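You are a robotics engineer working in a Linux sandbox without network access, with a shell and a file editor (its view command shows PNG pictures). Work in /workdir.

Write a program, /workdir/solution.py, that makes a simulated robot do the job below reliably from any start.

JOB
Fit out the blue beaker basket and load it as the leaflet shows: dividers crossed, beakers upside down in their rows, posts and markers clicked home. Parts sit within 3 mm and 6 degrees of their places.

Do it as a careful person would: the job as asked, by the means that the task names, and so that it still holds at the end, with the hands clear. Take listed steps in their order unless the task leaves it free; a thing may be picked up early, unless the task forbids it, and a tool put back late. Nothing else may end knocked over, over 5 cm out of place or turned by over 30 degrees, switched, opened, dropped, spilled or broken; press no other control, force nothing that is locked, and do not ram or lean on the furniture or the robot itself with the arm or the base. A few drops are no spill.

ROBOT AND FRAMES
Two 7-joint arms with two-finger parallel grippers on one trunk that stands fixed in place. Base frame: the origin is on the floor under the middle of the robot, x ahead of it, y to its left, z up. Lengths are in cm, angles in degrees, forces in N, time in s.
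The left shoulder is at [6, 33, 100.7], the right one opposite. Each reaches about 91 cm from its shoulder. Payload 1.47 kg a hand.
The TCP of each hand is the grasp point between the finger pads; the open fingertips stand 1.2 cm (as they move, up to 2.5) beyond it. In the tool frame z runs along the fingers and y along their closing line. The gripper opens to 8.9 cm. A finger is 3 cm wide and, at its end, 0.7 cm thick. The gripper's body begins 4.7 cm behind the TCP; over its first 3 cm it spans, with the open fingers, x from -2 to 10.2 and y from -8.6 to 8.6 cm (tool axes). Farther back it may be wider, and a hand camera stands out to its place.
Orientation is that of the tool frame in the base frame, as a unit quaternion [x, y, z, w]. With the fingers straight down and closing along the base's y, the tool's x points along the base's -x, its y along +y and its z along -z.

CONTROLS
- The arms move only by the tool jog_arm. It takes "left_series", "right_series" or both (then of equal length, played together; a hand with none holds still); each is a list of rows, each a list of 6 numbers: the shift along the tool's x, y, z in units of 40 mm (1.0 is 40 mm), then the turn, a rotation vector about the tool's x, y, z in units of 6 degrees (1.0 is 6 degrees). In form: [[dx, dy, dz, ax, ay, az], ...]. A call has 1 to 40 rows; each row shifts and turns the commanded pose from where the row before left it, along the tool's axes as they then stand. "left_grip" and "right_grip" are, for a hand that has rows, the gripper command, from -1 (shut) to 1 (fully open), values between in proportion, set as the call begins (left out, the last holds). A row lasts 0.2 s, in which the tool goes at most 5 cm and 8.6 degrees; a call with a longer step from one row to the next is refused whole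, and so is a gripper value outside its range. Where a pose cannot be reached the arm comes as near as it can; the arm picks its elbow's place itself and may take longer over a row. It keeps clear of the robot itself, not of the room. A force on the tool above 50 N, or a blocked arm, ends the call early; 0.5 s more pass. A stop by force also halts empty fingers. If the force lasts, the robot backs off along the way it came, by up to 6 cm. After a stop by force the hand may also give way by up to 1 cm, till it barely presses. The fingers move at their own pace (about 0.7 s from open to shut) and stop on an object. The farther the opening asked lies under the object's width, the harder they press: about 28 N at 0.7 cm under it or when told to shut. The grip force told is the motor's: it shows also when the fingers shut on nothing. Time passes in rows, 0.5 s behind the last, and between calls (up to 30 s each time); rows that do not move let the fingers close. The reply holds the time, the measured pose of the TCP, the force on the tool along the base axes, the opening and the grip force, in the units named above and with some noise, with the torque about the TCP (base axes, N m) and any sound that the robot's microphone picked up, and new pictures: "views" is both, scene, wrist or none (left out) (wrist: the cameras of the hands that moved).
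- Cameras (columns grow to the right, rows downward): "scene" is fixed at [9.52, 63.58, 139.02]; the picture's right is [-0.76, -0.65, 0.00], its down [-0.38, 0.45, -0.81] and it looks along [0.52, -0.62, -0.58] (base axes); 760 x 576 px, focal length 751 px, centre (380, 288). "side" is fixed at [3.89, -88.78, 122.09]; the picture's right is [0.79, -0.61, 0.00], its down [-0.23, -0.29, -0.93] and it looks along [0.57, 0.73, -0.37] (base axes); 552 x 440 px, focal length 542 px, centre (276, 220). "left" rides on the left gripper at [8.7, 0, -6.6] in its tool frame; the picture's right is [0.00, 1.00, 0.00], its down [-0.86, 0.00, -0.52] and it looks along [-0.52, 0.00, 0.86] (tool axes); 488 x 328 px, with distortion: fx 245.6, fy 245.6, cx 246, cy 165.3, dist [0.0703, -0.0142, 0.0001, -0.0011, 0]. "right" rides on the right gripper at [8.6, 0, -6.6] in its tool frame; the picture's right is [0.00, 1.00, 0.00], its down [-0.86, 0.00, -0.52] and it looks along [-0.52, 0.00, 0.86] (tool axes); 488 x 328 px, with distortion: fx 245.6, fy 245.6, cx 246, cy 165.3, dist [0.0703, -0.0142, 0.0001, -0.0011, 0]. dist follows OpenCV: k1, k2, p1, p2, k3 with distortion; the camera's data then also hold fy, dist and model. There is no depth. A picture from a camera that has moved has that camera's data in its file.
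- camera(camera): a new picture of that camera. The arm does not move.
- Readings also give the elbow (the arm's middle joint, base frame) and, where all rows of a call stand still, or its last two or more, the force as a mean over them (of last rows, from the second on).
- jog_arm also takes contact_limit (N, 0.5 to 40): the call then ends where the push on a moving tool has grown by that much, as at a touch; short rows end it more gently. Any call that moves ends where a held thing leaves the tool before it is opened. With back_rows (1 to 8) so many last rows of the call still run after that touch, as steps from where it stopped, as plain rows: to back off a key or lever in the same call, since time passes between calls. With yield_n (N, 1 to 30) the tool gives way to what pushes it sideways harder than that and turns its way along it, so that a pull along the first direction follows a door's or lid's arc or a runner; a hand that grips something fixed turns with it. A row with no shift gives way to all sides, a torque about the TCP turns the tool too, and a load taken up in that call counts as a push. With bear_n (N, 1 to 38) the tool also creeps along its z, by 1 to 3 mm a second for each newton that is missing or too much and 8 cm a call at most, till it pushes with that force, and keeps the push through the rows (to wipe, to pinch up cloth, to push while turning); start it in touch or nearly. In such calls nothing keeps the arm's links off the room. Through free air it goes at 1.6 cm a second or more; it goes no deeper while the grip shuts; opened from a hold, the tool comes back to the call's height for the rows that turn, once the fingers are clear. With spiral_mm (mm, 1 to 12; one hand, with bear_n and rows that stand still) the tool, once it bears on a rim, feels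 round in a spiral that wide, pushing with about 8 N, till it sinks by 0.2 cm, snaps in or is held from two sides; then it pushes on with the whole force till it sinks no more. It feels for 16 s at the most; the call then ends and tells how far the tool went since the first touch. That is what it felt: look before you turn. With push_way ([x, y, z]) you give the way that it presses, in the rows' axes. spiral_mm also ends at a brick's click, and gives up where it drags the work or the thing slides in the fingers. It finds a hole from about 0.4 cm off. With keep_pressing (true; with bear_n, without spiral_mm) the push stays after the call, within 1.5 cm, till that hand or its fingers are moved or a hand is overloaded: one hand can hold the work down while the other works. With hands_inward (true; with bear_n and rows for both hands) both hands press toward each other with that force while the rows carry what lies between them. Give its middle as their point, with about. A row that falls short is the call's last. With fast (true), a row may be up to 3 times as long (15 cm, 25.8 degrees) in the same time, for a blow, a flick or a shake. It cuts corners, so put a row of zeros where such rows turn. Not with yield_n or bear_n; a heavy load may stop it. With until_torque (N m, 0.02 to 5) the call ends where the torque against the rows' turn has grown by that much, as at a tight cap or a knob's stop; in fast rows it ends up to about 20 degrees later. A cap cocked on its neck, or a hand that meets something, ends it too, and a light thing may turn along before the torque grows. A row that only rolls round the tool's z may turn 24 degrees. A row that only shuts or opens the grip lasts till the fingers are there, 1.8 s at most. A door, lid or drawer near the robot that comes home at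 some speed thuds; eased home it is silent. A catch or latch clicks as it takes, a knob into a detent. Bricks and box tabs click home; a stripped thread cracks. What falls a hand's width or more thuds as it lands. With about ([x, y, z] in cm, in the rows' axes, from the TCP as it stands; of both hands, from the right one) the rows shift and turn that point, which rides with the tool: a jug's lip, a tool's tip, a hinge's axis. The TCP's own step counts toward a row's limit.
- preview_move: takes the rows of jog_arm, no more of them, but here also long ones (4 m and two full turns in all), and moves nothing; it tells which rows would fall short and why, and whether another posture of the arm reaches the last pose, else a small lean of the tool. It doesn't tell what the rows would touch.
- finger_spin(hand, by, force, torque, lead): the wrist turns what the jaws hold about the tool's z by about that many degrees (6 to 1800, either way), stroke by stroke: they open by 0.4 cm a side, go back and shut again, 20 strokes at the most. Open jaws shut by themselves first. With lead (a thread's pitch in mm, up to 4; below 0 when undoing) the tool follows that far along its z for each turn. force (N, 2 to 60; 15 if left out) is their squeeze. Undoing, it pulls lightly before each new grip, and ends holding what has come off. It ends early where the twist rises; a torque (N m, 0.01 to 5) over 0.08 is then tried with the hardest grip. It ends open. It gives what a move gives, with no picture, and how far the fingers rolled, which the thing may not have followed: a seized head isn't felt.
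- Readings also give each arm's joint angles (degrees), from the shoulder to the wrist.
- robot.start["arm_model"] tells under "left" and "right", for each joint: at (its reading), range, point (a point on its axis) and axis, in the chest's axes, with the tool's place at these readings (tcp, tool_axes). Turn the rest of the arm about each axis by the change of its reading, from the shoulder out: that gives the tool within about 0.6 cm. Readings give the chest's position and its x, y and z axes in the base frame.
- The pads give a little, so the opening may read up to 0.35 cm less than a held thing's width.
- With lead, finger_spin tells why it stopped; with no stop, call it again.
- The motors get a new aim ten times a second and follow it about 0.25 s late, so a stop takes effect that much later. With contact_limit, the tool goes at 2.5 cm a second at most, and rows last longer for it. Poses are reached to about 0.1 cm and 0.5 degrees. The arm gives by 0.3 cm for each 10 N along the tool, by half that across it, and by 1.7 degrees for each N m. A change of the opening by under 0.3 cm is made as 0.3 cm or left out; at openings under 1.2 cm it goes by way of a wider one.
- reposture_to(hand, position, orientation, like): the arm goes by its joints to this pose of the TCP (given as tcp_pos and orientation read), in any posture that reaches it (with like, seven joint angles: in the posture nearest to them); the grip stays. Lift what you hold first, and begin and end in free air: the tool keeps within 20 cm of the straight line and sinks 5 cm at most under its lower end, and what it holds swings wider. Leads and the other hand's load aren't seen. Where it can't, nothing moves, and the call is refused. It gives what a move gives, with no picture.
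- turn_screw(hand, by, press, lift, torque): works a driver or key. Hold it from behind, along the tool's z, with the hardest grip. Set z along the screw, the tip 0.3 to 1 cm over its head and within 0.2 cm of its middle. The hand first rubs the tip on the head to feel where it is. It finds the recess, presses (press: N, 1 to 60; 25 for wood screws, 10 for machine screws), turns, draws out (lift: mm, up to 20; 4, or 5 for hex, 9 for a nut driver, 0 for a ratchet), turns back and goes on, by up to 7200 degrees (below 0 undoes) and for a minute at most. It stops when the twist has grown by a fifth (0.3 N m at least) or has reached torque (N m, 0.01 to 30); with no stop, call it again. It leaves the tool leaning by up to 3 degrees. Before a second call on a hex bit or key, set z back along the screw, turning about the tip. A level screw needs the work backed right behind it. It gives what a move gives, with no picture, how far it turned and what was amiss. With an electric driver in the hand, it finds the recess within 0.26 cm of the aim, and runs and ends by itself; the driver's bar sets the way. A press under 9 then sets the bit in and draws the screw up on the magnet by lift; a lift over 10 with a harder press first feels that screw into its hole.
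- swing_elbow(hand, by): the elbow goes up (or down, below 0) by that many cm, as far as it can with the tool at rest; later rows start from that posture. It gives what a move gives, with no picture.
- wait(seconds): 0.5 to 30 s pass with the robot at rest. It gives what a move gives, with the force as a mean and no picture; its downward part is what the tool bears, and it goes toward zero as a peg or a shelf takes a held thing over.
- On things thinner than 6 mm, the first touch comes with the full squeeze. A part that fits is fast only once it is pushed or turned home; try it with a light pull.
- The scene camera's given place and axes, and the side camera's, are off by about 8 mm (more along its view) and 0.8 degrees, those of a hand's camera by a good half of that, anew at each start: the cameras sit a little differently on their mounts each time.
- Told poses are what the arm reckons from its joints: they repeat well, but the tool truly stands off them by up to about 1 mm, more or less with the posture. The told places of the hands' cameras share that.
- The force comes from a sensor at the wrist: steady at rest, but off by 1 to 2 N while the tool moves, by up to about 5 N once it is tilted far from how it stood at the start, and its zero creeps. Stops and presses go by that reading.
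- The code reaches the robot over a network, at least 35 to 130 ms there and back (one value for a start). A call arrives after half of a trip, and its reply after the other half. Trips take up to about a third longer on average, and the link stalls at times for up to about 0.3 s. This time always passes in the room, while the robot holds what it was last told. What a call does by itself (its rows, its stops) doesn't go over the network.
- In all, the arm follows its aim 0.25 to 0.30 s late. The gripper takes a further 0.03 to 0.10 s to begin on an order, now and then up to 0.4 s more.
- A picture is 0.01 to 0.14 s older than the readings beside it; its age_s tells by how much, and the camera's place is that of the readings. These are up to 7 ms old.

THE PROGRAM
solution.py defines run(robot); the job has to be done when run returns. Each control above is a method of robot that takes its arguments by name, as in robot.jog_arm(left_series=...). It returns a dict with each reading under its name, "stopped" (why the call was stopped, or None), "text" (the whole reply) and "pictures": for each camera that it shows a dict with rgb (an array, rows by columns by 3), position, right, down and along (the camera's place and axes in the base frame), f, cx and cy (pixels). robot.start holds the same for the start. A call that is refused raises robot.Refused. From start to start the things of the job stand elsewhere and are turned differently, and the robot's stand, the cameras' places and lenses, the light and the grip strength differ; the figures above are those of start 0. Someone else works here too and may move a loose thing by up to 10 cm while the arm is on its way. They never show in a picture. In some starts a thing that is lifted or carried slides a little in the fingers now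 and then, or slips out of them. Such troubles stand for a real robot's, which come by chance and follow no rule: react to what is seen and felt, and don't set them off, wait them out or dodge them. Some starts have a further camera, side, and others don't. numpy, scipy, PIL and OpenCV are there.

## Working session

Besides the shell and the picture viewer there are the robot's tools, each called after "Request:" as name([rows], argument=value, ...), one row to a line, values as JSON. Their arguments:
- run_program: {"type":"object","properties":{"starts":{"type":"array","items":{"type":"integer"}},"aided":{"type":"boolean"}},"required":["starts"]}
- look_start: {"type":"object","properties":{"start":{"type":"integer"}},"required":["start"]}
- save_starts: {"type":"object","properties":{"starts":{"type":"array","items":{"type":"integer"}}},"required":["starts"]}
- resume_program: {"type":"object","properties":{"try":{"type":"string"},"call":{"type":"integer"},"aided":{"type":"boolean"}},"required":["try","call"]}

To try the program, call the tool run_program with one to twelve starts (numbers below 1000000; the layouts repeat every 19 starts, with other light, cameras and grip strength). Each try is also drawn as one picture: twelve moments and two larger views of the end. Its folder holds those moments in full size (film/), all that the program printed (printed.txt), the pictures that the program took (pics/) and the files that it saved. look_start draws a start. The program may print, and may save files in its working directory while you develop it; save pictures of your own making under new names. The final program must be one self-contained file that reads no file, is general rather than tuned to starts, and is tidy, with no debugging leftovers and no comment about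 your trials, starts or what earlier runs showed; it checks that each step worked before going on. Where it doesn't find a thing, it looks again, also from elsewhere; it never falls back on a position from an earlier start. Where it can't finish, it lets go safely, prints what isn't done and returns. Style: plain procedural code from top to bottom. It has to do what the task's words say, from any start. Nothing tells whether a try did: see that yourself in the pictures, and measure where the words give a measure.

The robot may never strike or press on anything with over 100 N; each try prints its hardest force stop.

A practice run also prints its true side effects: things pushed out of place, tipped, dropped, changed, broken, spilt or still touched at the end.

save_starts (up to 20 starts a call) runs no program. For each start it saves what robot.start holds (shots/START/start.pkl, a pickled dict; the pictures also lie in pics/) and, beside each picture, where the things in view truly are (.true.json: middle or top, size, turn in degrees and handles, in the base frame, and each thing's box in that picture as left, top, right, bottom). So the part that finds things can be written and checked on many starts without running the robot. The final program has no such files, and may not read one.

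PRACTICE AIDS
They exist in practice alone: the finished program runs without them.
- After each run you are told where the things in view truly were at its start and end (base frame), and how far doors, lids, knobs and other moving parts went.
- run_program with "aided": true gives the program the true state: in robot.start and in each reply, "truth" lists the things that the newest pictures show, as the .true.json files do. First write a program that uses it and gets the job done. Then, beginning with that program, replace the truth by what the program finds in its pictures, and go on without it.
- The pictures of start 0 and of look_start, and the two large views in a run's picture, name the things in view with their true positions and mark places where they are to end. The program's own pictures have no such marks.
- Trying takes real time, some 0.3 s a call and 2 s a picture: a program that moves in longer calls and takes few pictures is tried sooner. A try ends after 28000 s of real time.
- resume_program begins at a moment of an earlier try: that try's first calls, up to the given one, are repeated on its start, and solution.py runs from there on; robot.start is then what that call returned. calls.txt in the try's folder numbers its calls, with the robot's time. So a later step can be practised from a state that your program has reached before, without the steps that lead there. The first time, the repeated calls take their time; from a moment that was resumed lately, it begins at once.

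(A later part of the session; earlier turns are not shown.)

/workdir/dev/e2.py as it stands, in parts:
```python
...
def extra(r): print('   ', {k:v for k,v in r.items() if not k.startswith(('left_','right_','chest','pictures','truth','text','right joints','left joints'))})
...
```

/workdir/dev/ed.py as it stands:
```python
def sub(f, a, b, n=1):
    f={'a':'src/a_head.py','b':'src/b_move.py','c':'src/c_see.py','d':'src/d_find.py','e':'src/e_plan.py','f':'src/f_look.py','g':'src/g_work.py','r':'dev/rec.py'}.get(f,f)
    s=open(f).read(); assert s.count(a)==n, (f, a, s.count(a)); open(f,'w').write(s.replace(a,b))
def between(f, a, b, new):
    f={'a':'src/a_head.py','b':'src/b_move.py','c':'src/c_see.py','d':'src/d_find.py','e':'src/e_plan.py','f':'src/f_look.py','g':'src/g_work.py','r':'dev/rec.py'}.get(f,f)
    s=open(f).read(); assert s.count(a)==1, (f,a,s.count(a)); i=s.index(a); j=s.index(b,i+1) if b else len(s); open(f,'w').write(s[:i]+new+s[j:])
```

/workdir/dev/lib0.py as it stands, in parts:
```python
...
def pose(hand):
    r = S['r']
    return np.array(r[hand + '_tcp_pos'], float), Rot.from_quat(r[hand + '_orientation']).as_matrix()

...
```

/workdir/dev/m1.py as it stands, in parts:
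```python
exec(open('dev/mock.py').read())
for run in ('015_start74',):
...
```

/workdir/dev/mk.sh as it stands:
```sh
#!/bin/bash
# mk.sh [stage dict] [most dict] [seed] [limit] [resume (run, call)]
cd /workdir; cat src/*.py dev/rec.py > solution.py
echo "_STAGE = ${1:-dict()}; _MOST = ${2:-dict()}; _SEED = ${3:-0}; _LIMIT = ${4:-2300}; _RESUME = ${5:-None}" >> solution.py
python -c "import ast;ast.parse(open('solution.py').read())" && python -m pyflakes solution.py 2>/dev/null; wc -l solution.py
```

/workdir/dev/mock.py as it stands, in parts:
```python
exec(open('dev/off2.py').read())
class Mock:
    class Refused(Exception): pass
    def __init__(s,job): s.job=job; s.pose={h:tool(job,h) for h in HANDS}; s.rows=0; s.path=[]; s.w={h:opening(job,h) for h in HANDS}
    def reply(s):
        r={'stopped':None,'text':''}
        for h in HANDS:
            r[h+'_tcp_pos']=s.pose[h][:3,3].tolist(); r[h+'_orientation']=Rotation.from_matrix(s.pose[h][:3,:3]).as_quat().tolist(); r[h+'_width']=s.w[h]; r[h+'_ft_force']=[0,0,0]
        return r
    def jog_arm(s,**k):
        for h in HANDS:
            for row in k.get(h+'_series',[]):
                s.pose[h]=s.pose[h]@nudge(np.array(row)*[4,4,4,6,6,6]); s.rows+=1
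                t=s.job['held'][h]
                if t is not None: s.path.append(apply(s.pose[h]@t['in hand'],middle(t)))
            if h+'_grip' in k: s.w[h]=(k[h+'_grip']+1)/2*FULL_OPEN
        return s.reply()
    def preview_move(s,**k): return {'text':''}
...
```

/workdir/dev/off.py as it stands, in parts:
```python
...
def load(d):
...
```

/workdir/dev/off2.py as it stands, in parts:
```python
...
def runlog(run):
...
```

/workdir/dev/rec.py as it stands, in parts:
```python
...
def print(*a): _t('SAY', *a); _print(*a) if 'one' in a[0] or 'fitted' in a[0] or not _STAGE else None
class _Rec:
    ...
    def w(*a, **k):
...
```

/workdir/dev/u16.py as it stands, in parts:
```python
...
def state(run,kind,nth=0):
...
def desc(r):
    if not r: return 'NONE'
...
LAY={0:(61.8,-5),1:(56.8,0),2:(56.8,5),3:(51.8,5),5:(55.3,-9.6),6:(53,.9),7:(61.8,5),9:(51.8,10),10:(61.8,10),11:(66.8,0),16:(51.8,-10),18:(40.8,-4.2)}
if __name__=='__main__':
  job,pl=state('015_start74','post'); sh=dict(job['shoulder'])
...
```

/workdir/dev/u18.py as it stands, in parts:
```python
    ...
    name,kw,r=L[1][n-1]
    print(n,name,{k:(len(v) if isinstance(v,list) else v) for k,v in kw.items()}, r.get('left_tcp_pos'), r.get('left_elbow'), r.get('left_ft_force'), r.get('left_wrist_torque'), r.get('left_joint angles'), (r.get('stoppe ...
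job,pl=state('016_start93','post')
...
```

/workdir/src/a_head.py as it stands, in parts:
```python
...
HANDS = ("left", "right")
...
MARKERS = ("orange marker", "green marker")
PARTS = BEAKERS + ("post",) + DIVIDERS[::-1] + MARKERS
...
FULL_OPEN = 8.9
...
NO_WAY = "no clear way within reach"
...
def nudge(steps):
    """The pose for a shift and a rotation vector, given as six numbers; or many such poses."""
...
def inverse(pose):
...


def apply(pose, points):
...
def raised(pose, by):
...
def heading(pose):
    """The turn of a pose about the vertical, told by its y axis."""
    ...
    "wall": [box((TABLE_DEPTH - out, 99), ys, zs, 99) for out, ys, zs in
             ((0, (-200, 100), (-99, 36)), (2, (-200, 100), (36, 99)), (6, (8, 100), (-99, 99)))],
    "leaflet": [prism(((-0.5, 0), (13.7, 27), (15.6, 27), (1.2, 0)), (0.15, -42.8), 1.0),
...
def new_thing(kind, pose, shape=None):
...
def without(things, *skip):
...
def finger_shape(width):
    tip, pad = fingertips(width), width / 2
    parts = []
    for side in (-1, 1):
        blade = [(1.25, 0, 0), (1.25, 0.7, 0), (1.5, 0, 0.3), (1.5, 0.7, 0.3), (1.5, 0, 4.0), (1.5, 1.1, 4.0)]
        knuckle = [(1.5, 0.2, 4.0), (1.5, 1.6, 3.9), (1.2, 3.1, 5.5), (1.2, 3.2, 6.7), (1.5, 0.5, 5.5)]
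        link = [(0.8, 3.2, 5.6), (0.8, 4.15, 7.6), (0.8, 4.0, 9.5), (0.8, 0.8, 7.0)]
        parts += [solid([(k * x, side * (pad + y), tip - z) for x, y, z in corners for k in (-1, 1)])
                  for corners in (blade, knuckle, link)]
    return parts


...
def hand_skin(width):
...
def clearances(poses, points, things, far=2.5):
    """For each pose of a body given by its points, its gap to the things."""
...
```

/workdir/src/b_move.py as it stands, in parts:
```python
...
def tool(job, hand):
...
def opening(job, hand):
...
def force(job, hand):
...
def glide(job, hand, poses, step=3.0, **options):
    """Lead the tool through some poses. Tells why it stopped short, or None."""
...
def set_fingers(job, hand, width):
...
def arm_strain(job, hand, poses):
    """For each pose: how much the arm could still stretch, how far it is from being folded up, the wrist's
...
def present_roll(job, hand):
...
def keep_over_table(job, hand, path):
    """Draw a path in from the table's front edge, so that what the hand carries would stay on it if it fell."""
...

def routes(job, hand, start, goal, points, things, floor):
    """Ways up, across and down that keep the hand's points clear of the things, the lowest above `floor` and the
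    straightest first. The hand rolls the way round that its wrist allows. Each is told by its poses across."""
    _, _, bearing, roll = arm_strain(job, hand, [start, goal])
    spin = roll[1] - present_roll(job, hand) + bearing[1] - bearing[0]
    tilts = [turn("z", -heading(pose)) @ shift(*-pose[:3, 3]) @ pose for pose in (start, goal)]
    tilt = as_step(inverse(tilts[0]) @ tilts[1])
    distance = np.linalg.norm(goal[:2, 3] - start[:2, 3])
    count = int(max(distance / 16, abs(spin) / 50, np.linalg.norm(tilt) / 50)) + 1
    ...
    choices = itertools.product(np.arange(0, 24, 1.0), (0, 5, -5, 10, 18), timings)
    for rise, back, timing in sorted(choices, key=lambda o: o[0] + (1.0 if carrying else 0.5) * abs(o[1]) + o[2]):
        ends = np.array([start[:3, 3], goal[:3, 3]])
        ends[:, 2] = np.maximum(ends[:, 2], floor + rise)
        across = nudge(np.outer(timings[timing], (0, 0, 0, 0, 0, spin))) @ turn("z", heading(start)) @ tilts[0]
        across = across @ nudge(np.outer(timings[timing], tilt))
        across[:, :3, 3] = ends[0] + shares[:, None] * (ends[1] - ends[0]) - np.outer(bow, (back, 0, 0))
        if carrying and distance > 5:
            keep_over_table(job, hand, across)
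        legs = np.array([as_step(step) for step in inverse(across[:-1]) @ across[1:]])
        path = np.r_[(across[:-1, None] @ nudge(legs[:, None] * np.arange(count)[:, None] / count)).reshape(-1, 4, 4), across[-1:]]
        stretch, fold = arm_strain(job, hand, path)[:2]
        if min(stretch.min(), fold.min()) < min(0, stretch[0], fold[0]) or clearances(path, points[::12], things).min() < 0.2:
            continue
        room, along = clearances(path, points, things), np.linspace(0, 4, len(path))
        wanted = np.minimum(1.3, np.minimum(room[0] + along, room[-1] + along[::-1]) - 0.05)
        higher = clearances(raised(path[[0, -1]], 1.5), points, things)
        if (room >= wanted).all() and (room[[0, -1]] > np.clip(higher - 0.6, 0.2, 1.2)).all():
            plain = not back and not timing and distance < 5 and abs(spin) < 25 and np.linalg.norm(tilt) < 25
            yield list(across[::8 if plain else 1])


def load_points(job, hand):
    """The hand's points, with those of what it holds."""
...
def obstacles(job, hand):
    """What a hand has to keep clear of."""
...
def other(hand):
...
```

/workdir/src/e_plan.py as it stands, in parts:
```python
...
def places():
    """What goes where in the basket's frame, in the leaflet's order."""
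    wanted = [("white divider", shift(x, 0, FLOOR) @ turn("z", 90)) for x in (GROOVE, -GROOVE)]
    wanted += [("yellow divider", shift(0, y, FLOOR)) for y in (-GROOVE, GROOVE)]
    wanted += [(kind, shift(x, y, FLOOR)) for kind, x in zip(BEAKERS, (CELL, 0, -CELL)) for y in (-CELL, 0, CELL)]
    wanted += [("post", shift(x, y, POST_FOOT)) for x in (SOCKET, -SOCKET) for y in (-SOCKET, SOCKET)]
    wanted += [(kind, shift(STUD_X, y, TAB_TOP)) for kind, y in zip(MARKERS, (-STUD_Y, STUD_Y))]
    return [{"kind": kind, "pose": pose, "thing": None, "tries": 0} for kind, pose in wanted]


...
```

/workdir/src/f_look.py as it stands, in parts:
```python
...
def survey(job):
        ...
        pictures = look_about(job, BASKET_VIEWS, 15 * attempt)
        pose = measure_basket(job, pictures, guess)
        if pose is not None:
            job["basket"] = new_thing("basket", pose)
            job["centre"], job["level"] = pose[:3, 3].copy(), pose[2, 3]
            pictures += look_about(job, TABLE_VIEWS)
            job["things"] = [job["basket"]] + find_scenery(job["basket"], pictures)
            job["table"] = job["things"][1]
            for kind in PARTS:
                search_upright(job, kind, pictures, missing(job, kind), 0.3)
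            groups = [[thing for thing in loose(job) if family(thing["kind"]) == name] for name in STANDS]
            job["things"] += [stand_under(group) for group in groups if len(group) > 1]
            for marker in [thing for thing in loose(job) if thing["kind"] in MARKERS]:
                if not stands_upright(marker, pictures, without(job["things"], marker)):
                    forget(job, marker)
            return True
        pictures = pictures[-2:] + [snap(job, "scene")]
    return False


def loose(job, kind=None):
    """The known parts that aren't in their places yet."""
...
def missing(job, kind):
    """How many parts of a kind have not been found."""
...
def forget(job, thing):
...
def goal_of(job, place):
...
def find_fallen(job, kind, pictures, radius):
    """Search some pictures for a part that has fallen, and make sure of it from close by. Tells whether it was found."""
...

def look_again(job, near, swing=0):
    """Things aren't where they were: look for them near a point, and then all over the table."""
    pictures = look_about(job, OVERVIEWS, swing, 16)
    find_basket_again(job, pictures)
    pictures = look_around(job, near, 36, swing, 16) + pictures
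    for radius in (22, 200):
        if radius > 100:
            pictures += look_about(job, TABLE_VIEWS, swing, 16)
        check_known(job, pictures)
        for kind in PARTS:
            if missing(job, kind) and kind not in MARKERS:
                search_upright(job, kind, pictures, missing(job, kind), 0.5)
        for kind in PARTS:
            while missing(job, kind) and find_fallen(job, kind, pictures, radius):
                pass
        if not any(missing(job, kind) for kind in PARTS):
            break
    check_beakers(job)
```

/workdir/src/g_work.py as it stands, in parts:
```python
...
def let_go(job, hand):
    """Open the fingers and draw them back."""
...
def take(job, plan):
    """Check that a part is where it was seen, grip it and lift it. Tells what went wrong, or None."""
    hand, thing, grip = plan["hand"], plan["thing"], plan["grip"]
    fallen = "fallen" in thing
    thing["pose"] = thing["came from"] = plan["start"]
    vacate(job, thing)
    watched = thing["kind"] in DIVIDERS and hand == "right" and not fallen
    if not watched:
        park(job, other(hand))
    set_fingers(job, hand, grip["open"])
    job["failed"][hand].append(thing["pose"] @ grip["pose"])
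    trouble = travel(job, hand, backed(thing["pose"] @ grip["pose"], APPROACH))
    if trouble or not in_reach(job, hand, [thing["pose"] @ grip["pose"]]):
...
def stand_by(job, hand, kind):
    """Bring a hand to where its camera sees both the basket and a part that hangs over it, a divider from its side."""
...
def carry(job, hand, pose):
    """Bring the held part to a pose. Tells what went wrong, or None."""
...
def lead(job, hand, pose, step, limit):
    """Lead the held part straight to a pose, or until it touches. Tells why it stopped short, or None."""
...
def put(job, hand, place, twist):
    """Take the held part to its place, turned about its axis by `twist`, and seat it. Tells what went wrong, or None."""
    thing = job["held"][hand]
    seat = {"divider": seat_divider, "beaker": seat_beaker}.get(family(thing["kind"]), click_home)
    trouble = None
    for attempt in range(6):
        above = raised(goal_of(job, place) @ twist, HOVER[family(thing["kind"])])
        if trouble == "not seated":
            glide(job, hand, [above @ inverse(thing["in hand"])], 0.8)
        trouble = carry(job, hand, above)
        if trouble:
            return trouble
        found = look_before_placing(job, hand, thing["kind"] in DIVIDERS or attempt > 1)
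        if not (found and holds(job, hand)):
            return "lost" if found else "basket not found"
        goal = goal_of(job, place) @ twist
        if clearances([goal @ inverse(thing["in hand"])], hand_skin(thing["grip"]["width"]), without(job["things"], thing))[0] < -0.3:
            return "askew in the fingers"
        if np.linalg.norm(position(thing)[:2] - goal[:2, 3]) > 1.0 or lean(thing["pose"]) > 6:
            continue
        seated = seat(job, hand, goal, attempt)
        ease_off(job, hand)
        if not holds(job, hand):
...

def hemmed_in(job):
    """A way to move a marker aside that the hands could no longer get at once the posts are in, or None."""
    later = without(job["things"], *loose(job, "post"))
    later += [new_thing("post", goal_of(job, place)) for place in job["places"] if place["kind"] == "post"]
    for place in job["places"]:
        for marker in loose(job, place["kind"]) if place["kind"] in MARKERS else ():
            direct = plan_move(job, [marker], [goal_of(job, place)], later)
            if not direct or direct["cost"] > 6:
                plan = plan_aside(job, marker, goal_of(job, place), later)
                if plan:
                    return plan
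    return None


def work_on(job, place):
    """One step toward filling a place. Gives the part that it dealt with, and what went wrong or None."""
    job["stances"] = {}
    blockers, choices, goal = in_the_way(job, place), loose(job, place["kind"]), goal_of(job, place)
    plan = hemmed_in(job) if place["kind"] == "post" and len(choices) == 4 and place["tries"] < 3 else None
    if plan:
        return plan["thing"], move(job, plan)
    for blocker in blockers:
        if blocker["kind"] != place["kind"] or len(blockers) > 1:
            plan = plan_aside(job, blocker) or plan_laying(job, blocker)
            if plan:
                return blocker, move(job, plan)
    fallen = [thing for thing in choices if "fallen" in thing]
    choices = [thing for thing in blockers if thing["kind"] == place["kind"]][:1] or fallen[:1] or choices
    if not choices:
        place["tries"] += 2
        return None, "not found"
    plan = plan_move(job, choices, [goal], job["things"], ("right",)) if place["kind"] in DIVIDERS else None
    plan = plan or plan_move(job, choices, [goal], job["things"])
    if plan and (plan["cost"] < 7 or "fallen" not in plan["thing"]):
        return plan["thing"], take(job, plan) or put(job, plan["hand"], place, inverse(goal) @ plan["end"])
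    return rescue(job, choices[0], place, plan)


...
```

View /workdir/v/a.png

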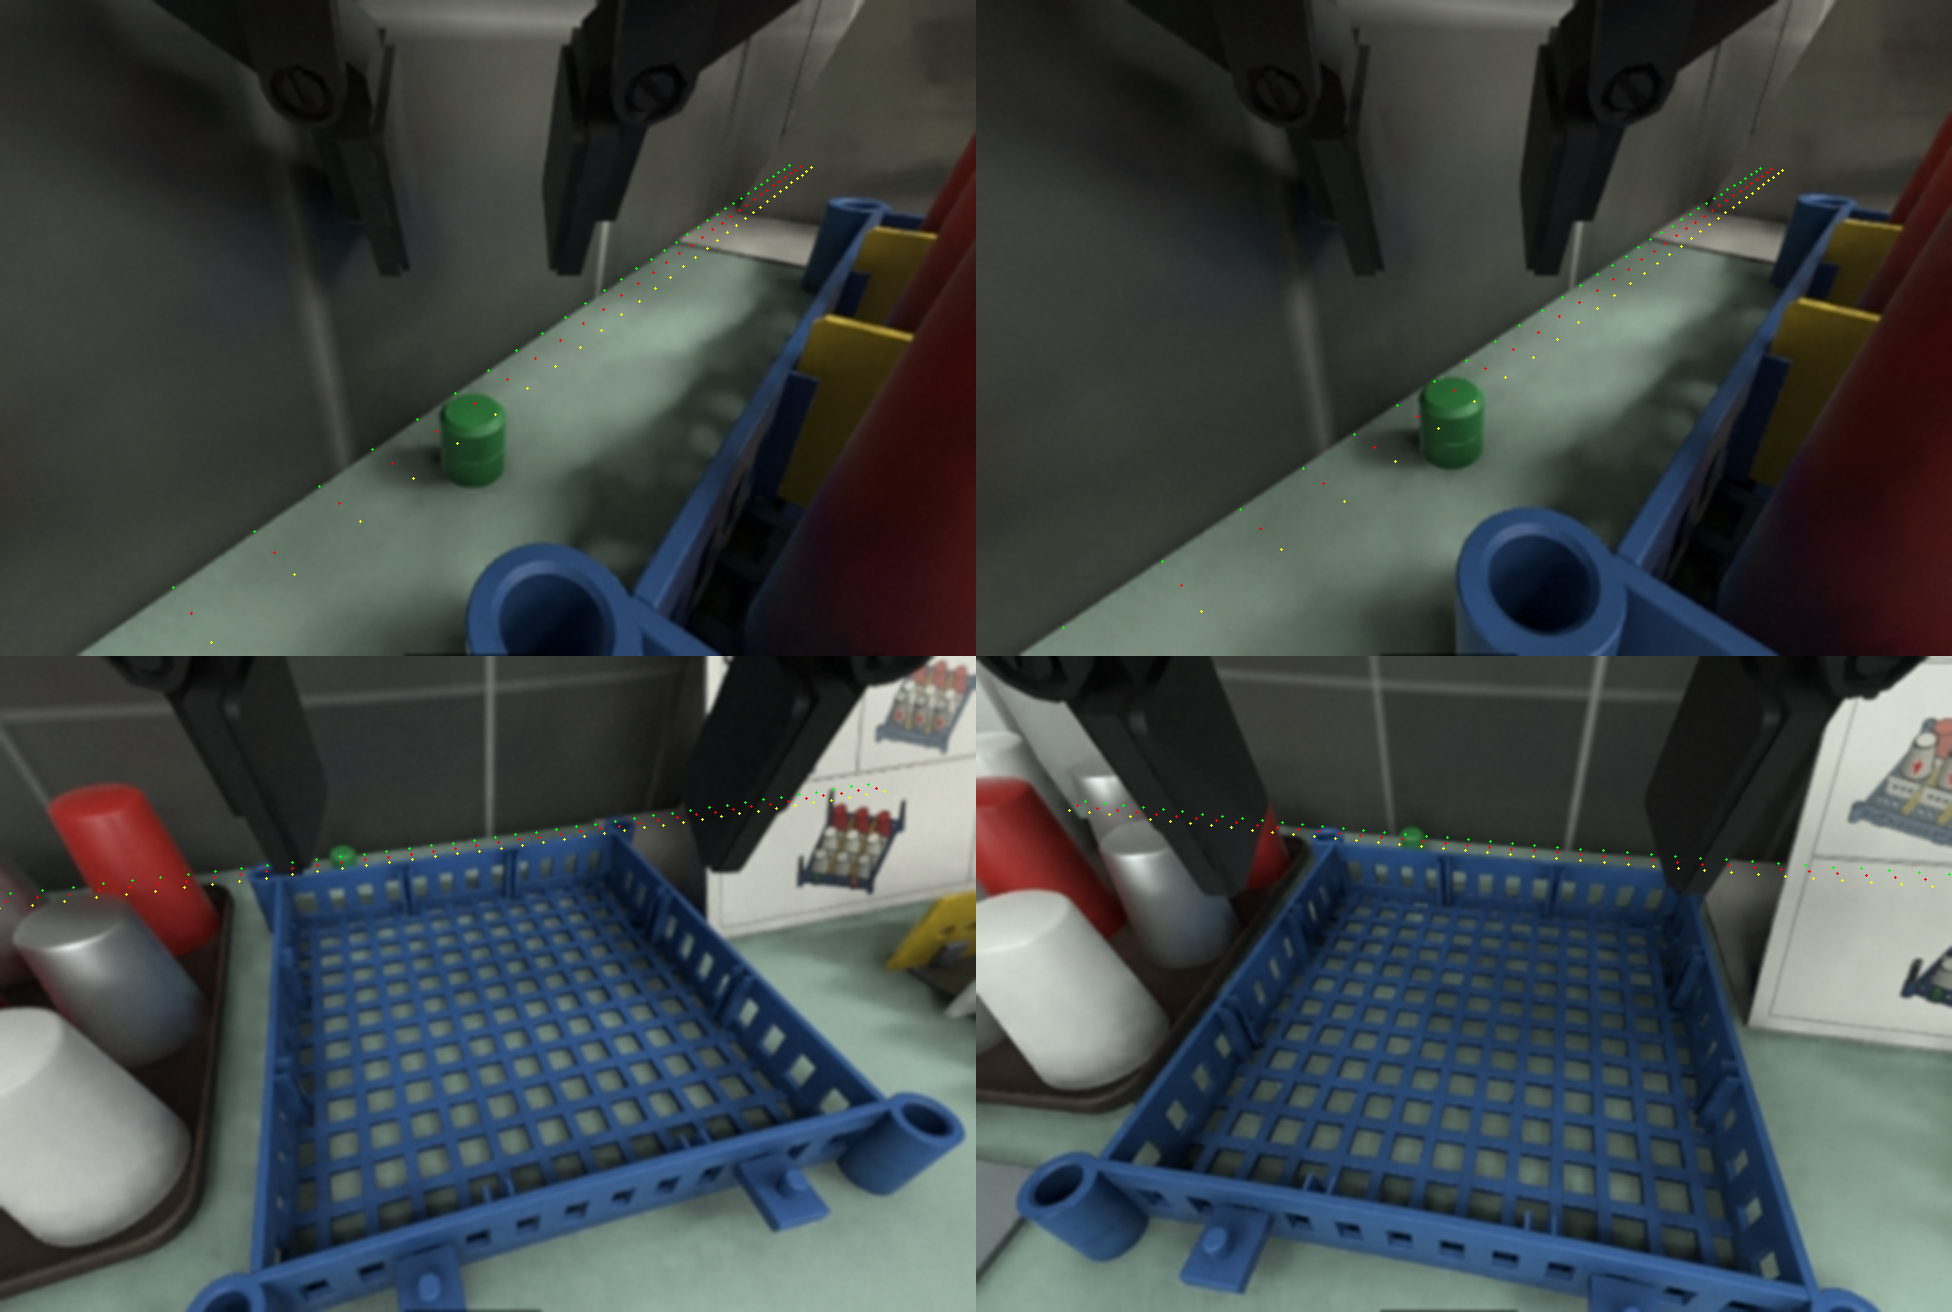

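```bash
cd /workdir && cat > dev/u20.py <<'EOF'
exec(open('dev/u16.py').read().split("if __name__")[0])
L=runlog('016_start93')
job,pl=state('016_start93','post')
for n in list(range(351,366))+list(range(438,450)):
    name,kw,r=L[1][n-1]
    if 'left_tcp_pos' not in r: continue
    job['readings'].update(r); T=tool(job,'left'); w=opening(job,'left')
    P=apply(T,hand_skin(round(w,1))); k=P[:,0].argmax()
    F=force(job,'left'); M=np.array(r['left_wrist_torque'])*100
    s=''
    if np.linalg.norm(F)>5:
        r0=np.cross(F,M)/(F@F); t=(84.0-T[0,3]-r0[0])/F[0]; c=r0+t*F; s='contact tool %s'%(T[:3,:3].T@c)
    print(n,T[:3,3],'w',w,'max x %.2f'%P[k,0],hand_skin(round(w,1))[k],F,s)
EOF
python dev/u20.py; python - <<'EOF'
import cv2
im=cv2.imread('/workdir/start0/pics/000_side.png'); print(im.shape)
EOF
```

```text
351 [79.11  3.83 88.11] w 3.28 max x 82.45 [-1.2   4.75 -3.05] [0.1 1.  0.3] 
352 [79.17  3.82 85.  ] w 3.28 max x 82.50 [-1.2   4.75 -3.05] [0.1 0.9 0.1] 
353 [80.3   3.7  83.59] w 3.2 max x 83.60 [-1.5   2.3   2.16] [-9.6  1.5  2.6] contact tool [-1.3   5.7  -4.21]
356 [80.37  3.72 83.48] w 3.25 max x 83.68 [-1.5   2.3   2.16] [-6.3  1.5  1.5] contact tool [-1.73  5.38 -4.12]
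357 [80.24  3.8  83.61] w 3.17 max x 83.54 [-1.2   4.7  -3.04] [-14.   -0.3   3.2] contact tool [-0.89  6.01 -4.21]
359 [80.2   4.2  88.12] w 3.07 max x 83.54 [-3.4  5.3 -9. ] [-20.    4.6  -9.1] contact tool [-0.65  6.26 -4.49]
360 [80.24  4.18 90.69] w 3.04 max x 83.69 [-6.3  2.2 -7. ] [-23.    5.7 -12.5] contact tool [-0.54  6.45 -4.78]
361 [ 34.33  47.91 105.55] w 3.28 max x 41.19 [ -6.3   2.2 -12.5] [ 0.4 -0.4  0.2] 
363 [ 34.33  47.92 105.56] w 3.28 max x 41.19 [ -6.3   2.2 -12.5] [ 0.5 -0.3  0.1] 
438 [78.83  4.22 88.02] w 3.28 max x 82.18 [-1.2   4.75 -3.05] [-0.1  1.  -0.3] 
439 [78.8   4.24 84.72] w 3.28 max x 82.14 [-1.2   4.75 -3.05] [ 0.3  0.8 -0.1] 
440 [80.18  4.27 83.36] w 3.28 max x 83.51 [-1.2   4.75 -3.05] [-0.7  1.7 -0.7] 
443 [80.23  4.23 82.61] w 3.28 max x 83.56 [-1.2   4.75 -3.05] [-0.6  1.2 -0.2] 
444 [80.29  4.24 83.45] w 3.25 max x 83.58 [-1.5   2.3   2.16] [-3.3  1.3 -1.1] 
446 [80.32  4.25 89.39] w 3.25 max x 83.62 [-1.5   2.3   2.16] [-5.8  3.  -2.4] contact tool [-1.35  6.   -4.99]
447 [80.3   4.26 93.5 ] w 3.2 max x 83.60 [-1.5   2.3   2.16] [-5.   1.9 -3.1] contact tool [-1.81  5.89 -5.5 ]
448 [ 33.1   47.18 104.83] w 3.28 max x 39.61 [-6.3  2.2 -7. ] [0.4 0.  0.2] 
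(440, 552, 3)
```

```bash
cd /workdir && cp -r src old/src_016 && cat dev/ed.py && sed -n '/^def find_scenery/,/^def /p' src/d_find.py && cat > dev/u21.py <<'EOF'
exec(open('dev/u16.py').read().split("if __name__")[0])
for d in sorted(glob.glob('runs/01[3-6]*')):
    try: st,J=pickle.load(open(d+'/jobs.pkl','rb'))
    except Exception as e: continue
    if not J: continue
    job=pickle.loads(next(iter(J.values())))
    B=[t for t in st['truth'] if t['name']=='beaker basket'][0]
    T=job['table']['pose']; b=job['basket']['pose']
    print(d[5:],int(d.split('start')[1])%19,'truth',B['centre'][:2],B['yaw'],'table-truth',T[:2,3]-B['centre'][:2],'%.2f'%heading(T),'table-basket',T[:2,3]-b[:2,3], [ (t['kind'][:5],(t['pose'][:2,3]-b[:2,3]).round(0).tolist()) for t in job['things'] if t['kind'] in MARKERS])
EOF
python dev/u21.py
```

```text
def sub(f, a, b, n=1):
    f={'a':'src/a_head.py','b':'src/b_move.py','c':'src/c_see.py','d':'src/d_find.py','e':'src/e_plan.py','f':'src/f_look.py','g':'src/g_work.py','r':'dev/rec.py'}.get(f,f)
    s=open(f).read(); assert s.count(a)==n, (f, a, s.count(a)); open(f,'w').write(s.replace(a,b))
def between(f, a, b, new):
    f={'a':'src/a_head.py','b':'src/b_move.py','c':'src/c_see.py','d':'src/d_find.py','e':'src/e_plan.py','f':'src/f_look.py','g':'src/g_work.py','r':'dev/rec.py'}.get(f,f)
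    s=open(f).read(); assert s.count(a)==1, (f,a,s.count(a)); i=s.index(a); j=s.index(b,i+1) if b else len(s); open(f,'w').write(s[:i]+new+s[j:])
def find_scenery(basket, pictures):
    """The table, the wall behind it and the leaflet, each looked for where it belongs beside the basket."""
    level = shift(*basket["pose"][:3, 3])
    table = new_thing("table", level @ shift(-22, 44, 0))
    fit(table, pictures, [basket], (3, 3, 0, 0, 0, 2), (20, 12, 6, 3, 2))
    page = new_thing("leaflet", table["pose"] @ shift(25, -59.5, 0), LEAFLET_PAGE)
    page["pose"] = best_pose(page, around(page["pose"], 8, 1.0, (-6, -3, 0, 3, 6)), pictures, [], 0.9)
    fit(page, pictures, [basket], (2, 2, 0, 0, 0, 2), (8, 5, 3, 2))
    return [table, new_thing("wall", table["pose"]), new_thing("leaflet", page["pose"])]


def on_table(job, step, rise):
014_start14 14 truth [56.8, 0.0] -90.0 table-truth [-21.48  44.01] -0.19 table-basket [-21.76  43.98] [('orang', [-17.0, 22.0]), ('green', [-20.0, 32.0])]
014_start18 18 truth [40.8, -4.2] -90.0 table-truth [-20.53  43.13] -0.08 table-basket [-20.88  43.16] [('orang', [-18.0, 36.0]), ('green', [-18.0, 5.0])]
014_start2 2 truth [56.8, 5.0] -90.0 table-truth [-21.53  43.97] -0.10 table-basket [-21.81  43.92] [('orang', [-20.0, 33.0]), ('green', [-18.0, 5.0])]
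014_start3 3 truth [51.8, 5.0] -90.0 table-truth [-21.54  43.95] -0.09 table-basket [-21.83  43.92] [('orang', [-18.0, 15.0]), ('green', [-18.0, 9.0])]
014_start7 7 truth [61.8, 5.0] -90.0 table-truth [-21.7   43.98] 0.06 table-basket [-21.96  43.96] [('orang', [-19.0, -2.0]), ('green', [-19.0, 37.0])]
014_start9 9 truth [51.8, 10.0] -90.0 table-truth [-21.57  43.98] -0.10 table-basket [-21.83  43.99] [('orang', [-21.0, 32.0]), ('green', [-10.0, 21.0])]
015_start4 4 truth [51.8, 5.0] -90.0 table-truth [-21.59  43.97] -0.03 table-basket [-21.88  43.96] [('orang', [-19.0, 14.0]), ('green', [-19.0, 8.0])]
015_start66 9 truth [51.8, 10.0] -90.0 table-truth [-21.56  43.98] 0.01 table-basket [-21.87  43.92] [('orang', [-21.0, 32.0])]
015_start68 11 truth [66.8, 0.0] -90.0 table-truth [-21.68  44.04] 0.08 table-basket [-21.96  43.94] []
015_start74 17 truth [61.8, -5.0] -90.0 table-truth [-21.48  44.03] -0.12 table-basket [-21.78  43.97] [('green', [19.0, 8.0])]
015_start75 18 truth [40.8, -4.2] -90.0 table-truth [-20.58  43.01] -0.10 table-basket [-20.96  43.02] [('orang', [-18.0, 36.0]), ('green', [-18.0, 5.0])]
015_start8 8 truth [51.8, 5.0] -90.0 table-truth [-21.54  44.  ] -0.14 table-basket [-21.79  43.98] [('orang', [-19.0, -10.0]), ('green', [-18.0, 4.0])]
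016_start57 0 truth [61.8, -5.0] -90.0 table-truth [-21.66  44.  ] 0.00 table-basket [-21.96  43.9 ] [('orang', [-19.0, 9.0]), ('green', [-19.0, 21.0])]
016_start64 7 truth [61.8, 5.0] -90.0 table-truth [-21.52  43.84] -0.07 table-basket [-21.81  43.83] [('orang', [-19.0, -2.0]), ('green', [-19.0, 37.0])]
016_start67 10 truth [61.8, 10.0] -90.0 table-truth [-21.65  43.98] 0.01 table-basket [-21.9   43.92] [('orang', [-13.0, 21.0]), ('green', [-18.0, -0.0])]
016_start87 11 truth [66.8, 0.0] -90.0 table-truth [-21.58  43.89] -0.07 table-basket [-21.89  43.9 ] [('orang', [-19.0, 41.0])]
016_start93 17 truth [61.8, -5.0] -90.0 table-truth [-21.59  43.93] -0.08 table-basket [-21.87  43.95] [('green', [19.0, 8.0])]
016_start94 18 truth [40.8, -4.2] -90.0 table-truth [-20.65  43.13] -0.04 table-basket [-21.01  43.15] [('orang', [-18.0, 36.0]), ('green', [-18.0, 5.0])]
```

```bash
cd /workdir && python - <<'EOF'
exec(open('dev/ed.py').read())
sub('a','((0, (-200, 100), (-99, 36)), (2, (-200, 100), (36, 99)), (6, (8, 100), (-99, 99)))]','((0.5, (-200, 100), (-99, 36)), (2.5, (-200, 100), (36, 99)), (6, (8, 100), (-99, 99)))]')
sub('a','link = [(0.8, 3.2, 5.6), (0.8, 4.15, 7.6), (0.8, 4.0, 9.5), (0.8, 0.8, 7.0)]','link = [(0.9, 3.2, 5.6), (0.9, 4.2, 7.0), (0.9, 4.0, 9.5), (0.9, 0.8, 7.0)]')
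sub('b','''def routes(job, hand, start, goal, points, things, floor):''','''def keep_within_reach(job, hand, path):
    """Draw a path in toward the shoulder wherever the arm is too short for it."""
    stretch, _, bearing, _ = arm_strain(job, hand, path)
    path[:, :2, 3] -= np.where(stretch < 0.1, 0.6 - 1.3 * stretch, 0)[:, None] * np.c_[np.cos(np.radians(bearing)), np.sin(np.radians(bearing))]


def slope_is_clear(low, high, points, things):
    """Whether a body has room on the way between two poses, or at least as much as at the lower one."""
    if np.allclose(low[:2, 3], high[:2, 3]):
        return True
    room = clearances(nudge(np.outer(np.linspace(0, 1, 7), np.r_[high[:3, 3] - low[:3, 3], 0, 0, 0])) @ low, points, things)
    return room.min() > min(room[0] - 0.05, 1.0)


def routes(job, hand, start, goal, points, things, floor):''')
sub('b','''            keep_over_table(job, hand, across)
''','''            keep_over_table(job, hand, across)
        keep_within_reach(job, hand, across)
''')
sub('b','''        if (room >= wanted).all() and (room[[0, -1]] > np.clip(higher - 0.6, 0.2, 1.2)).all():
            plain''','''        if (room < wanted).any() or (room[[0, -1]] <= np.clip(higher - 0.6, 0.2, 1.2)).any():
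            continue
        if slope_is_clear(start, across[0], points, things) and slope_is_clear(goal, across[-1], points, things):
            plain''')
EOF
sed -n '/^def routes/,/^def load_points/p' src/b_move.py
```

```text
def routes(job, hand, start, goal, points, things, floor):
    """Ways up, across and down that keep the hand's points clear of the things, the lowest above `floor` and the
    straightest first. The hand rolls the way round that its wrist allows. Each is told by its poses across."""
    _, _, bearing, roll = arm_strain(job, hand, [start, goal])
    spin = roll[1] - present_roll(job, hand) + bearing[1] - bearing[0]
    tilts = [turn("z", -heading(pose)) @ shift(*-pose[:3, 3]) @ pose for pose in (start, goal)]
    tilt = as_step(inverse(tilts[0]) @ tilts[1])
    distance = np.linalg.norm(goal[:2, 3] - start[:2, 3])
    count = int(max(distance / 16, abs(spin) / 50, np.linalg.norm(tilt) / 50)) + 1
    shares = np.linspace(0, 1, 9)
    timings = {0: shares, 2: 1 - (1 - shares) ** 2, 2.1: shares ** 2}
    bow = np.minimum(1, 4 * np.minimum(shares, 1 - shares))
    carrying = job["held"][hand] is not None
    choices = itertools.product(np.arange(0, 24, 1.0), (0, 5, -5, 10, 18), timings)
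    for rise, back, timing in sorted(choices, key=lambda o: o[0] + (1.0 if carrying else 0.5) * abs(o[1]) + o[2]):
        ends = np.array([start[:3, 3], goal[:3, 3]])
        ends[:, 2] = np.maximum(ends[:, 2], floor + rise)
        across = nudge(np.outer(timings[timing], (0, 0, 0, 0, 0, spin))) @ turn("z", heading(start)) @ tilts[0]
        across = across @ nudge(np.outer(timings[timing], tilt))
        across[:, :3, 3] = ends[0] + shares[:, None] * (ends[1] - ends[0]) - np.outer(bow, (back, 0, 0))
        if carrying and distance > 5:
            keep_over_table(job, hand, across)
        keep_within_reach(job, hand, across)
        legs = np.array([as_step(step) for step in inverse(across[:-1]) @ across[1:]])
        path = np.r_[(across[:-1, None] @ nudge(legs[:, None] * np.arange(count)[:, None] / count)).reshape(-1, 4, 4), across[-1:]]
        stretch, fold = arm_strain(job, hand, path)[:2]
        if min(stretch.min(), fold.min()) < min(0, stretch[0], fold[0]) or clearances(path, points[::12], things).min() < 0.2:
            continue
        room, along = clearances(path, points, things), np.linspace(0, 4, len(path))
        wanted = np.minimum(1.3, np.minimum(room[0] + along, room[-1] + along[::-1]) - 0.05)
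        higher = clearances(raised(path[[0, -1]], 1.5), points, things)
        if (room < wanted).any() or (room[[0, -1]] <= np.clip(higher - 0.6, 0.2, 1.2)).any():
            continue
        if slope_is_clear(start, across[0], points, things) and slope_is_clear(goal, across[-1], points, things):
            plain = not back and not timing and distance < 5 and abs(spin) < 25 and np.linalg.norm(tilt) < 25
            yield list(across[::8 if plain else 1])


def load_points(job, hand):
```

```bash
cd /workdir && python - <<'EOF'
exec(open('dev/ed.py').read())
sub('b','np.linspace(0, 1, 7), np.r_[high','np.linspace(0, 1, 9), np.r_[high')
sub('f','''                    forget(job, marker)
            return True
''','''                    forget(job, marker)
            find_all_fallen(job, pictures, 200)
            return True
''')
sub('f','''def look_again(job, near, swing=0):''','''def find_all_fallen(job, pictures, radius):
    for kind in PARTS:
        while missing(job, kind) and find_fallen(job, kind, pictures, radius):
            pass


def look_again(job, near, swing=0):''')
sub('f','''        for kind in PARTS:
            while missing(job, kind) and find_fallen(job, kind, pictures, radius):
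                pass
        if not any''','''        find_all_fallen(job, pictures, radius)
        if not any''')
between('g','def hemmed_in(job):','    for place in job["places"]:\n        for marker','''def hemmed_in(job):
    """A way to move a marker aside that the hands could no longer get at once the basket is loaded, or None."""
    later = without(job["things"], *[thing for thing in loose(job) if thing["kind"] not in MARKERS])
    later += [new_thing(place["kind"], goal_of(job, place)) for place in job["places"] if place["kind"] not in MARKERS]
''')
sub('g','''if place["kind"] == "post" and len(choices) == 4 and place["tries"] < 3 else None''','''if place is job["places"][0] and place["tries"] < 4 else None''')
sub('g','''        trouble = carry(job, hand, above)
        if trouble:
            return trouble
''','''        trouble = carry(job, hand, above)
        if trouble == NO_WAY:
            job["failed"][hand].append(goal_of(job, place) @ twist @ inverse(thing["in hand"]))
        if trouble:
            return trouble
''')
EOF
cat > dev/dry.py <<'EOF'
# planner-only dry run of whole jobs
exec(open('dev/u16.py').read().split("if __name__")[0])
exec(open('dev/mock.py').read().split('\n',1)[1])
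class M2(Mock):
    def __init__(s,job):
        Mock.__init__(s,job); s.roll={h:present_roll(job,h) for h in HANDS}
    def reply(s):
        r=Mock.reply(s)
        for h in HANDS:
            q=arm_strain(s.job,h,[s.pose[h]])[3][0]; s.roll[h]=q+360*round((s.roll[h]-q)/360)
            r[h+'_joint angles']=[0,0,0,0,0,0,s.roll[h]-180 if h=='left' else 180-s.roll[h]]
        return r
    def jog_arm(s,**k):
        for h in HANDS:
            if h+'_series' in k:
                for row in k[h+'_series']:
                    Mock.jog_arm(s,**{h+'_series':[row]}); s.reply()
                    t=s.job['held'][h]; pts=load_points(s.job,h)
                    if s.check and np.abs(row).max()>.3:
                        c=clearances([s.pose[h]],pts,obstacles(s.job,h))[0]
                        if c<0.1: s.low.append((h,round(c,2),s.pose[h][:3,3].round(1).tolist()))
            if h+'_grip' in k:
                s.w[h]=(k[h+'_grip']+1)/2*FULL_OPEN
                if k[h+'_grip']==-1: s.w[h]=s.width
        return s.reply()
    def reposture_to(s,hand,position,orientation,like):
        s.roll[hand]=like[6]+180 if hand=='left' else 180-like[6]; return Mock.reposture_to(s,hand,position,orientation,like)
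M2.check=True
def snap(*a): return None
def showing(*a): return []
def measure_in_hand(*a): pass
def look_before_placing(job,hand,both):
    if both: stand_by(job,other(hand),job['held'][hand]['kind'])
    return True
def _seat(job,hand,goal,attempt):
    job['robot'].check=False; lead(job,hand,goal,1,4); job['robot'].check=True; return True
seat_beaker=seat_divider=click_home=_seat
def finish(job,hand,thing,place):
    thing.pop('fallen',None); thing['pose'],place['thing']=goal_of(job,place),thing
_take=take
def take(job,plan):
    job['robot'].width=plan['grip']['width']; job['desc']=plan['thing']['kind']+' '+desc(plan); return _take(job,plan)
def set_down(job,hand,pose):
    t=job['held'][hand]; tr=carry(job,hand,raised(pose,3.0))
    if tr: return tr
    lead(job,hand,pose,1,3); let_go(job,hand); t['pose']=pose; t.pop('fallen',None); job['desc']+=' ASIDE %s'%pose[:3,3].round(1)
def dry(run,dx=0,dy=0,verbose=False,extra=None):
    job,_=state(run,'white divider'); job['shoulder']={h:job['shoulder'][h]+(dx,dy,0) for h in HANDS}
    job['aim']={h:tool(job,h) for h in HANDS}
    if extra: extra(job)
    job['robot']=M2(job); job['robot'].low=[]; out=[]
    for place in job['places']:
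        if not loose(job,place['kind']): out.append('(no %s)'%place['kind']); continue
        while place['thing'] is None and place['tries']<4:
            place['tries']+=1; job['desc']=''; t0=time.time(); r0=job['robot'].rows
            thing,tr=work_on(job,place)
            cost=float(job['desc'].split('cost ')[1].split('(')[0]) if job['desc'] else 0
            if verbose or tr or job['robot'].low or cost>4 or 'ASIDE' in job['desc']:
                out.append('%s | %s %s | rows %d %.0fs %s'%(place['kind'],job['desc'],tr or '',job['robot'].rows-r0,time.time()-t0,job['robot'].low[:2] or ''))
            job['robot'].low=[]
            if tr:
                for h in HANDS:
                    t=job['held'][h]
                    if t is not None:
                        job['held'][h]=None; t['pose']=t['came from']; set_fingers(job,h,3); job['robot'].check=False; glide(job,h,[raised(job['aim'][h],6)]); job['robot'].check=True
    print(run,dx,dy,'rows',job['robot'].rows); [print('    ',o) for o in out]; sys.stdout.flush()
if __name__=='__main__':
    for a in sys.argv[1:]:
        a=a.split(','); dry(a[0],*[float(x) for x in a[1:]])
EOF
(timeout 550 python dev/dry.py 016_start93 016_start57 > v/d1.txt 2>&1 &) ; timeout 550 python dev/dry.py 016_start87 016_start64 016_start67; cat v/d1.txt
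```

```text
016_start87 0 0 rows 1522
     post | post r tilt 40->40 yaw 10->-50 cost 6.0(1.0)  | rows 114 1s 
     (no green marker)
016_start64 0 0 rows 1503
016_start67 0 0 rows 1474
     post | post l tilt 30->30 yaw -10->-70 cost 4.2(1.2)  | rows 81 2s 
016_start93 0 0 rows 1645
     white divider | green marker l tilt 30->30 yaw 0->-30 cost 2.6(0.5) ASIDE [ 52.1 -24.6  74. ]  | rows 87 12s 
     post | post r tilt 24->24 yaw 0->-70 cost 4.7(1.2)  | rows 115 1s 
     (no orange marker)
016_start57 0 0 rows 1613
     post | post r tilt 24->25 yaw -10->-70 cost 5.0(1.2)  | rows 120 1s 
```

```bash
cd /workdir && (timeout 570 python dev/dry.py 016_start57,0,5 016_start57,-5,0 016_start57,-5,-10 016_start57,-5,5  016_start57,-5,-15 016_start57,10,5 > v/d1.txt 2>&1 &) ; timeout 570 python dev/dry.py 016_start93,0,5 016_start93,-5,-5 016_start93,5,-5 016_start93,10,-15  016_start93,6.5,4.6 016_start93,21,0; sleep 20; cat v/d1.txt
```

```text
016_start93 0.0 5.0 rows 1696
     white divider | green marker r tilt 30->30 yaw 0->10 cost 2.6(0.5) ASIDE [44.6 -4.6 74. ]  | rows 86 14s 
     post | post r tilt 24->24 yaw 0->-70 cost 4.1(1.2)  | rows 114 1s 
     (no orange marker)
016_start93 -5.0 -5.0 rows 1515
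     white divider | green marker l tilt 35->35 yaw 0->-10 cost 3.5(0.5) ASIDE [44.6  5.4 74. ]  | rows 95 8s 
     post | post l tilt 49->49 yaw 170->120 cost 7.7(1.9)  | rows 90 1s 
     (no orange marker)
016_start93 5.0 -5.0 rows 1553
     white divider | green marker l tilt 24->24 yaw 0->-10 cost 2.2(0.0) ASIDE [44.6  5.4 74. ]  | rows 87 11s 
     (no orange marker)
016_start93 10.0 -15.0 rows 1508
     white divider | green marker l tilt 24->24 yaw 10->-30 cost 2.5(0.2) ASIDE [ 52.1 -24.6  74. ]  | rows 95 17s 
     (no orange marker)
016_start93 6.5 4.6 rows 1604
     white divider | green marker l tilt 24->25 yaw 0->-20 cost 2.2(0.0) ASIDE [44.6  5.4 74. ]  | rows 87 12s 
     (no orange marker)
016_start93 21.0 0.0 rows 1582
     white divider | green marker l tilt 24->25 yaw 0->-40 cost 2.2(0.0) ASIDE [44.6 -4.6 74. ]  | rows 88 16s 
     (no orange marker)
016_start57 0.0 5.0 rows 1667
     post | post r tilt 24->25 yaw -10->-70 cost 4.3(1.2)  | rows 122 1s 
016_start57 -5.0 0.0 rows 1594
     post | post r tilt 54->54 yaw -180->120 cost 8.7(1.9)  | rows 114 1s 
016_start57 -5.0 -10.0 rows 1505
     post | post l tilt 45->45 yaw 170->120 cost 6.0(1.0)  | rows 90 1s 
016_start57 -5.0 5.0 rows 1651
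     post | post r tilt 45->45 yaw -180->120 cost 5.9(1.0)  | rows 114 1s 
016_start57 -5.0 -15.0 rows 1571
     post | post l tilt 45->45 yaw 170->120 cost 5.9(1.0)  | rows 90 1s 
016_start57 10.0 5.0 rows 1633
```

```bash
cd /workdir && dev/mk.sh && python dev/m1.py | tail -3
```

```text
2183 solution.py
015_start74 73 orange marker None None rows 37 inset 3.3..8.2 min 3.3  zmax 11.5 t 5.3
015_start74 204 red beaker None None rows 3 inset 33.1..32.2 min 32.2  zmax 7.5 t 0.2
015_start74 207 white beaker None None rows 3 inset 23.3..24.1 min 23.3  zmax 7.5 t 0.5
```

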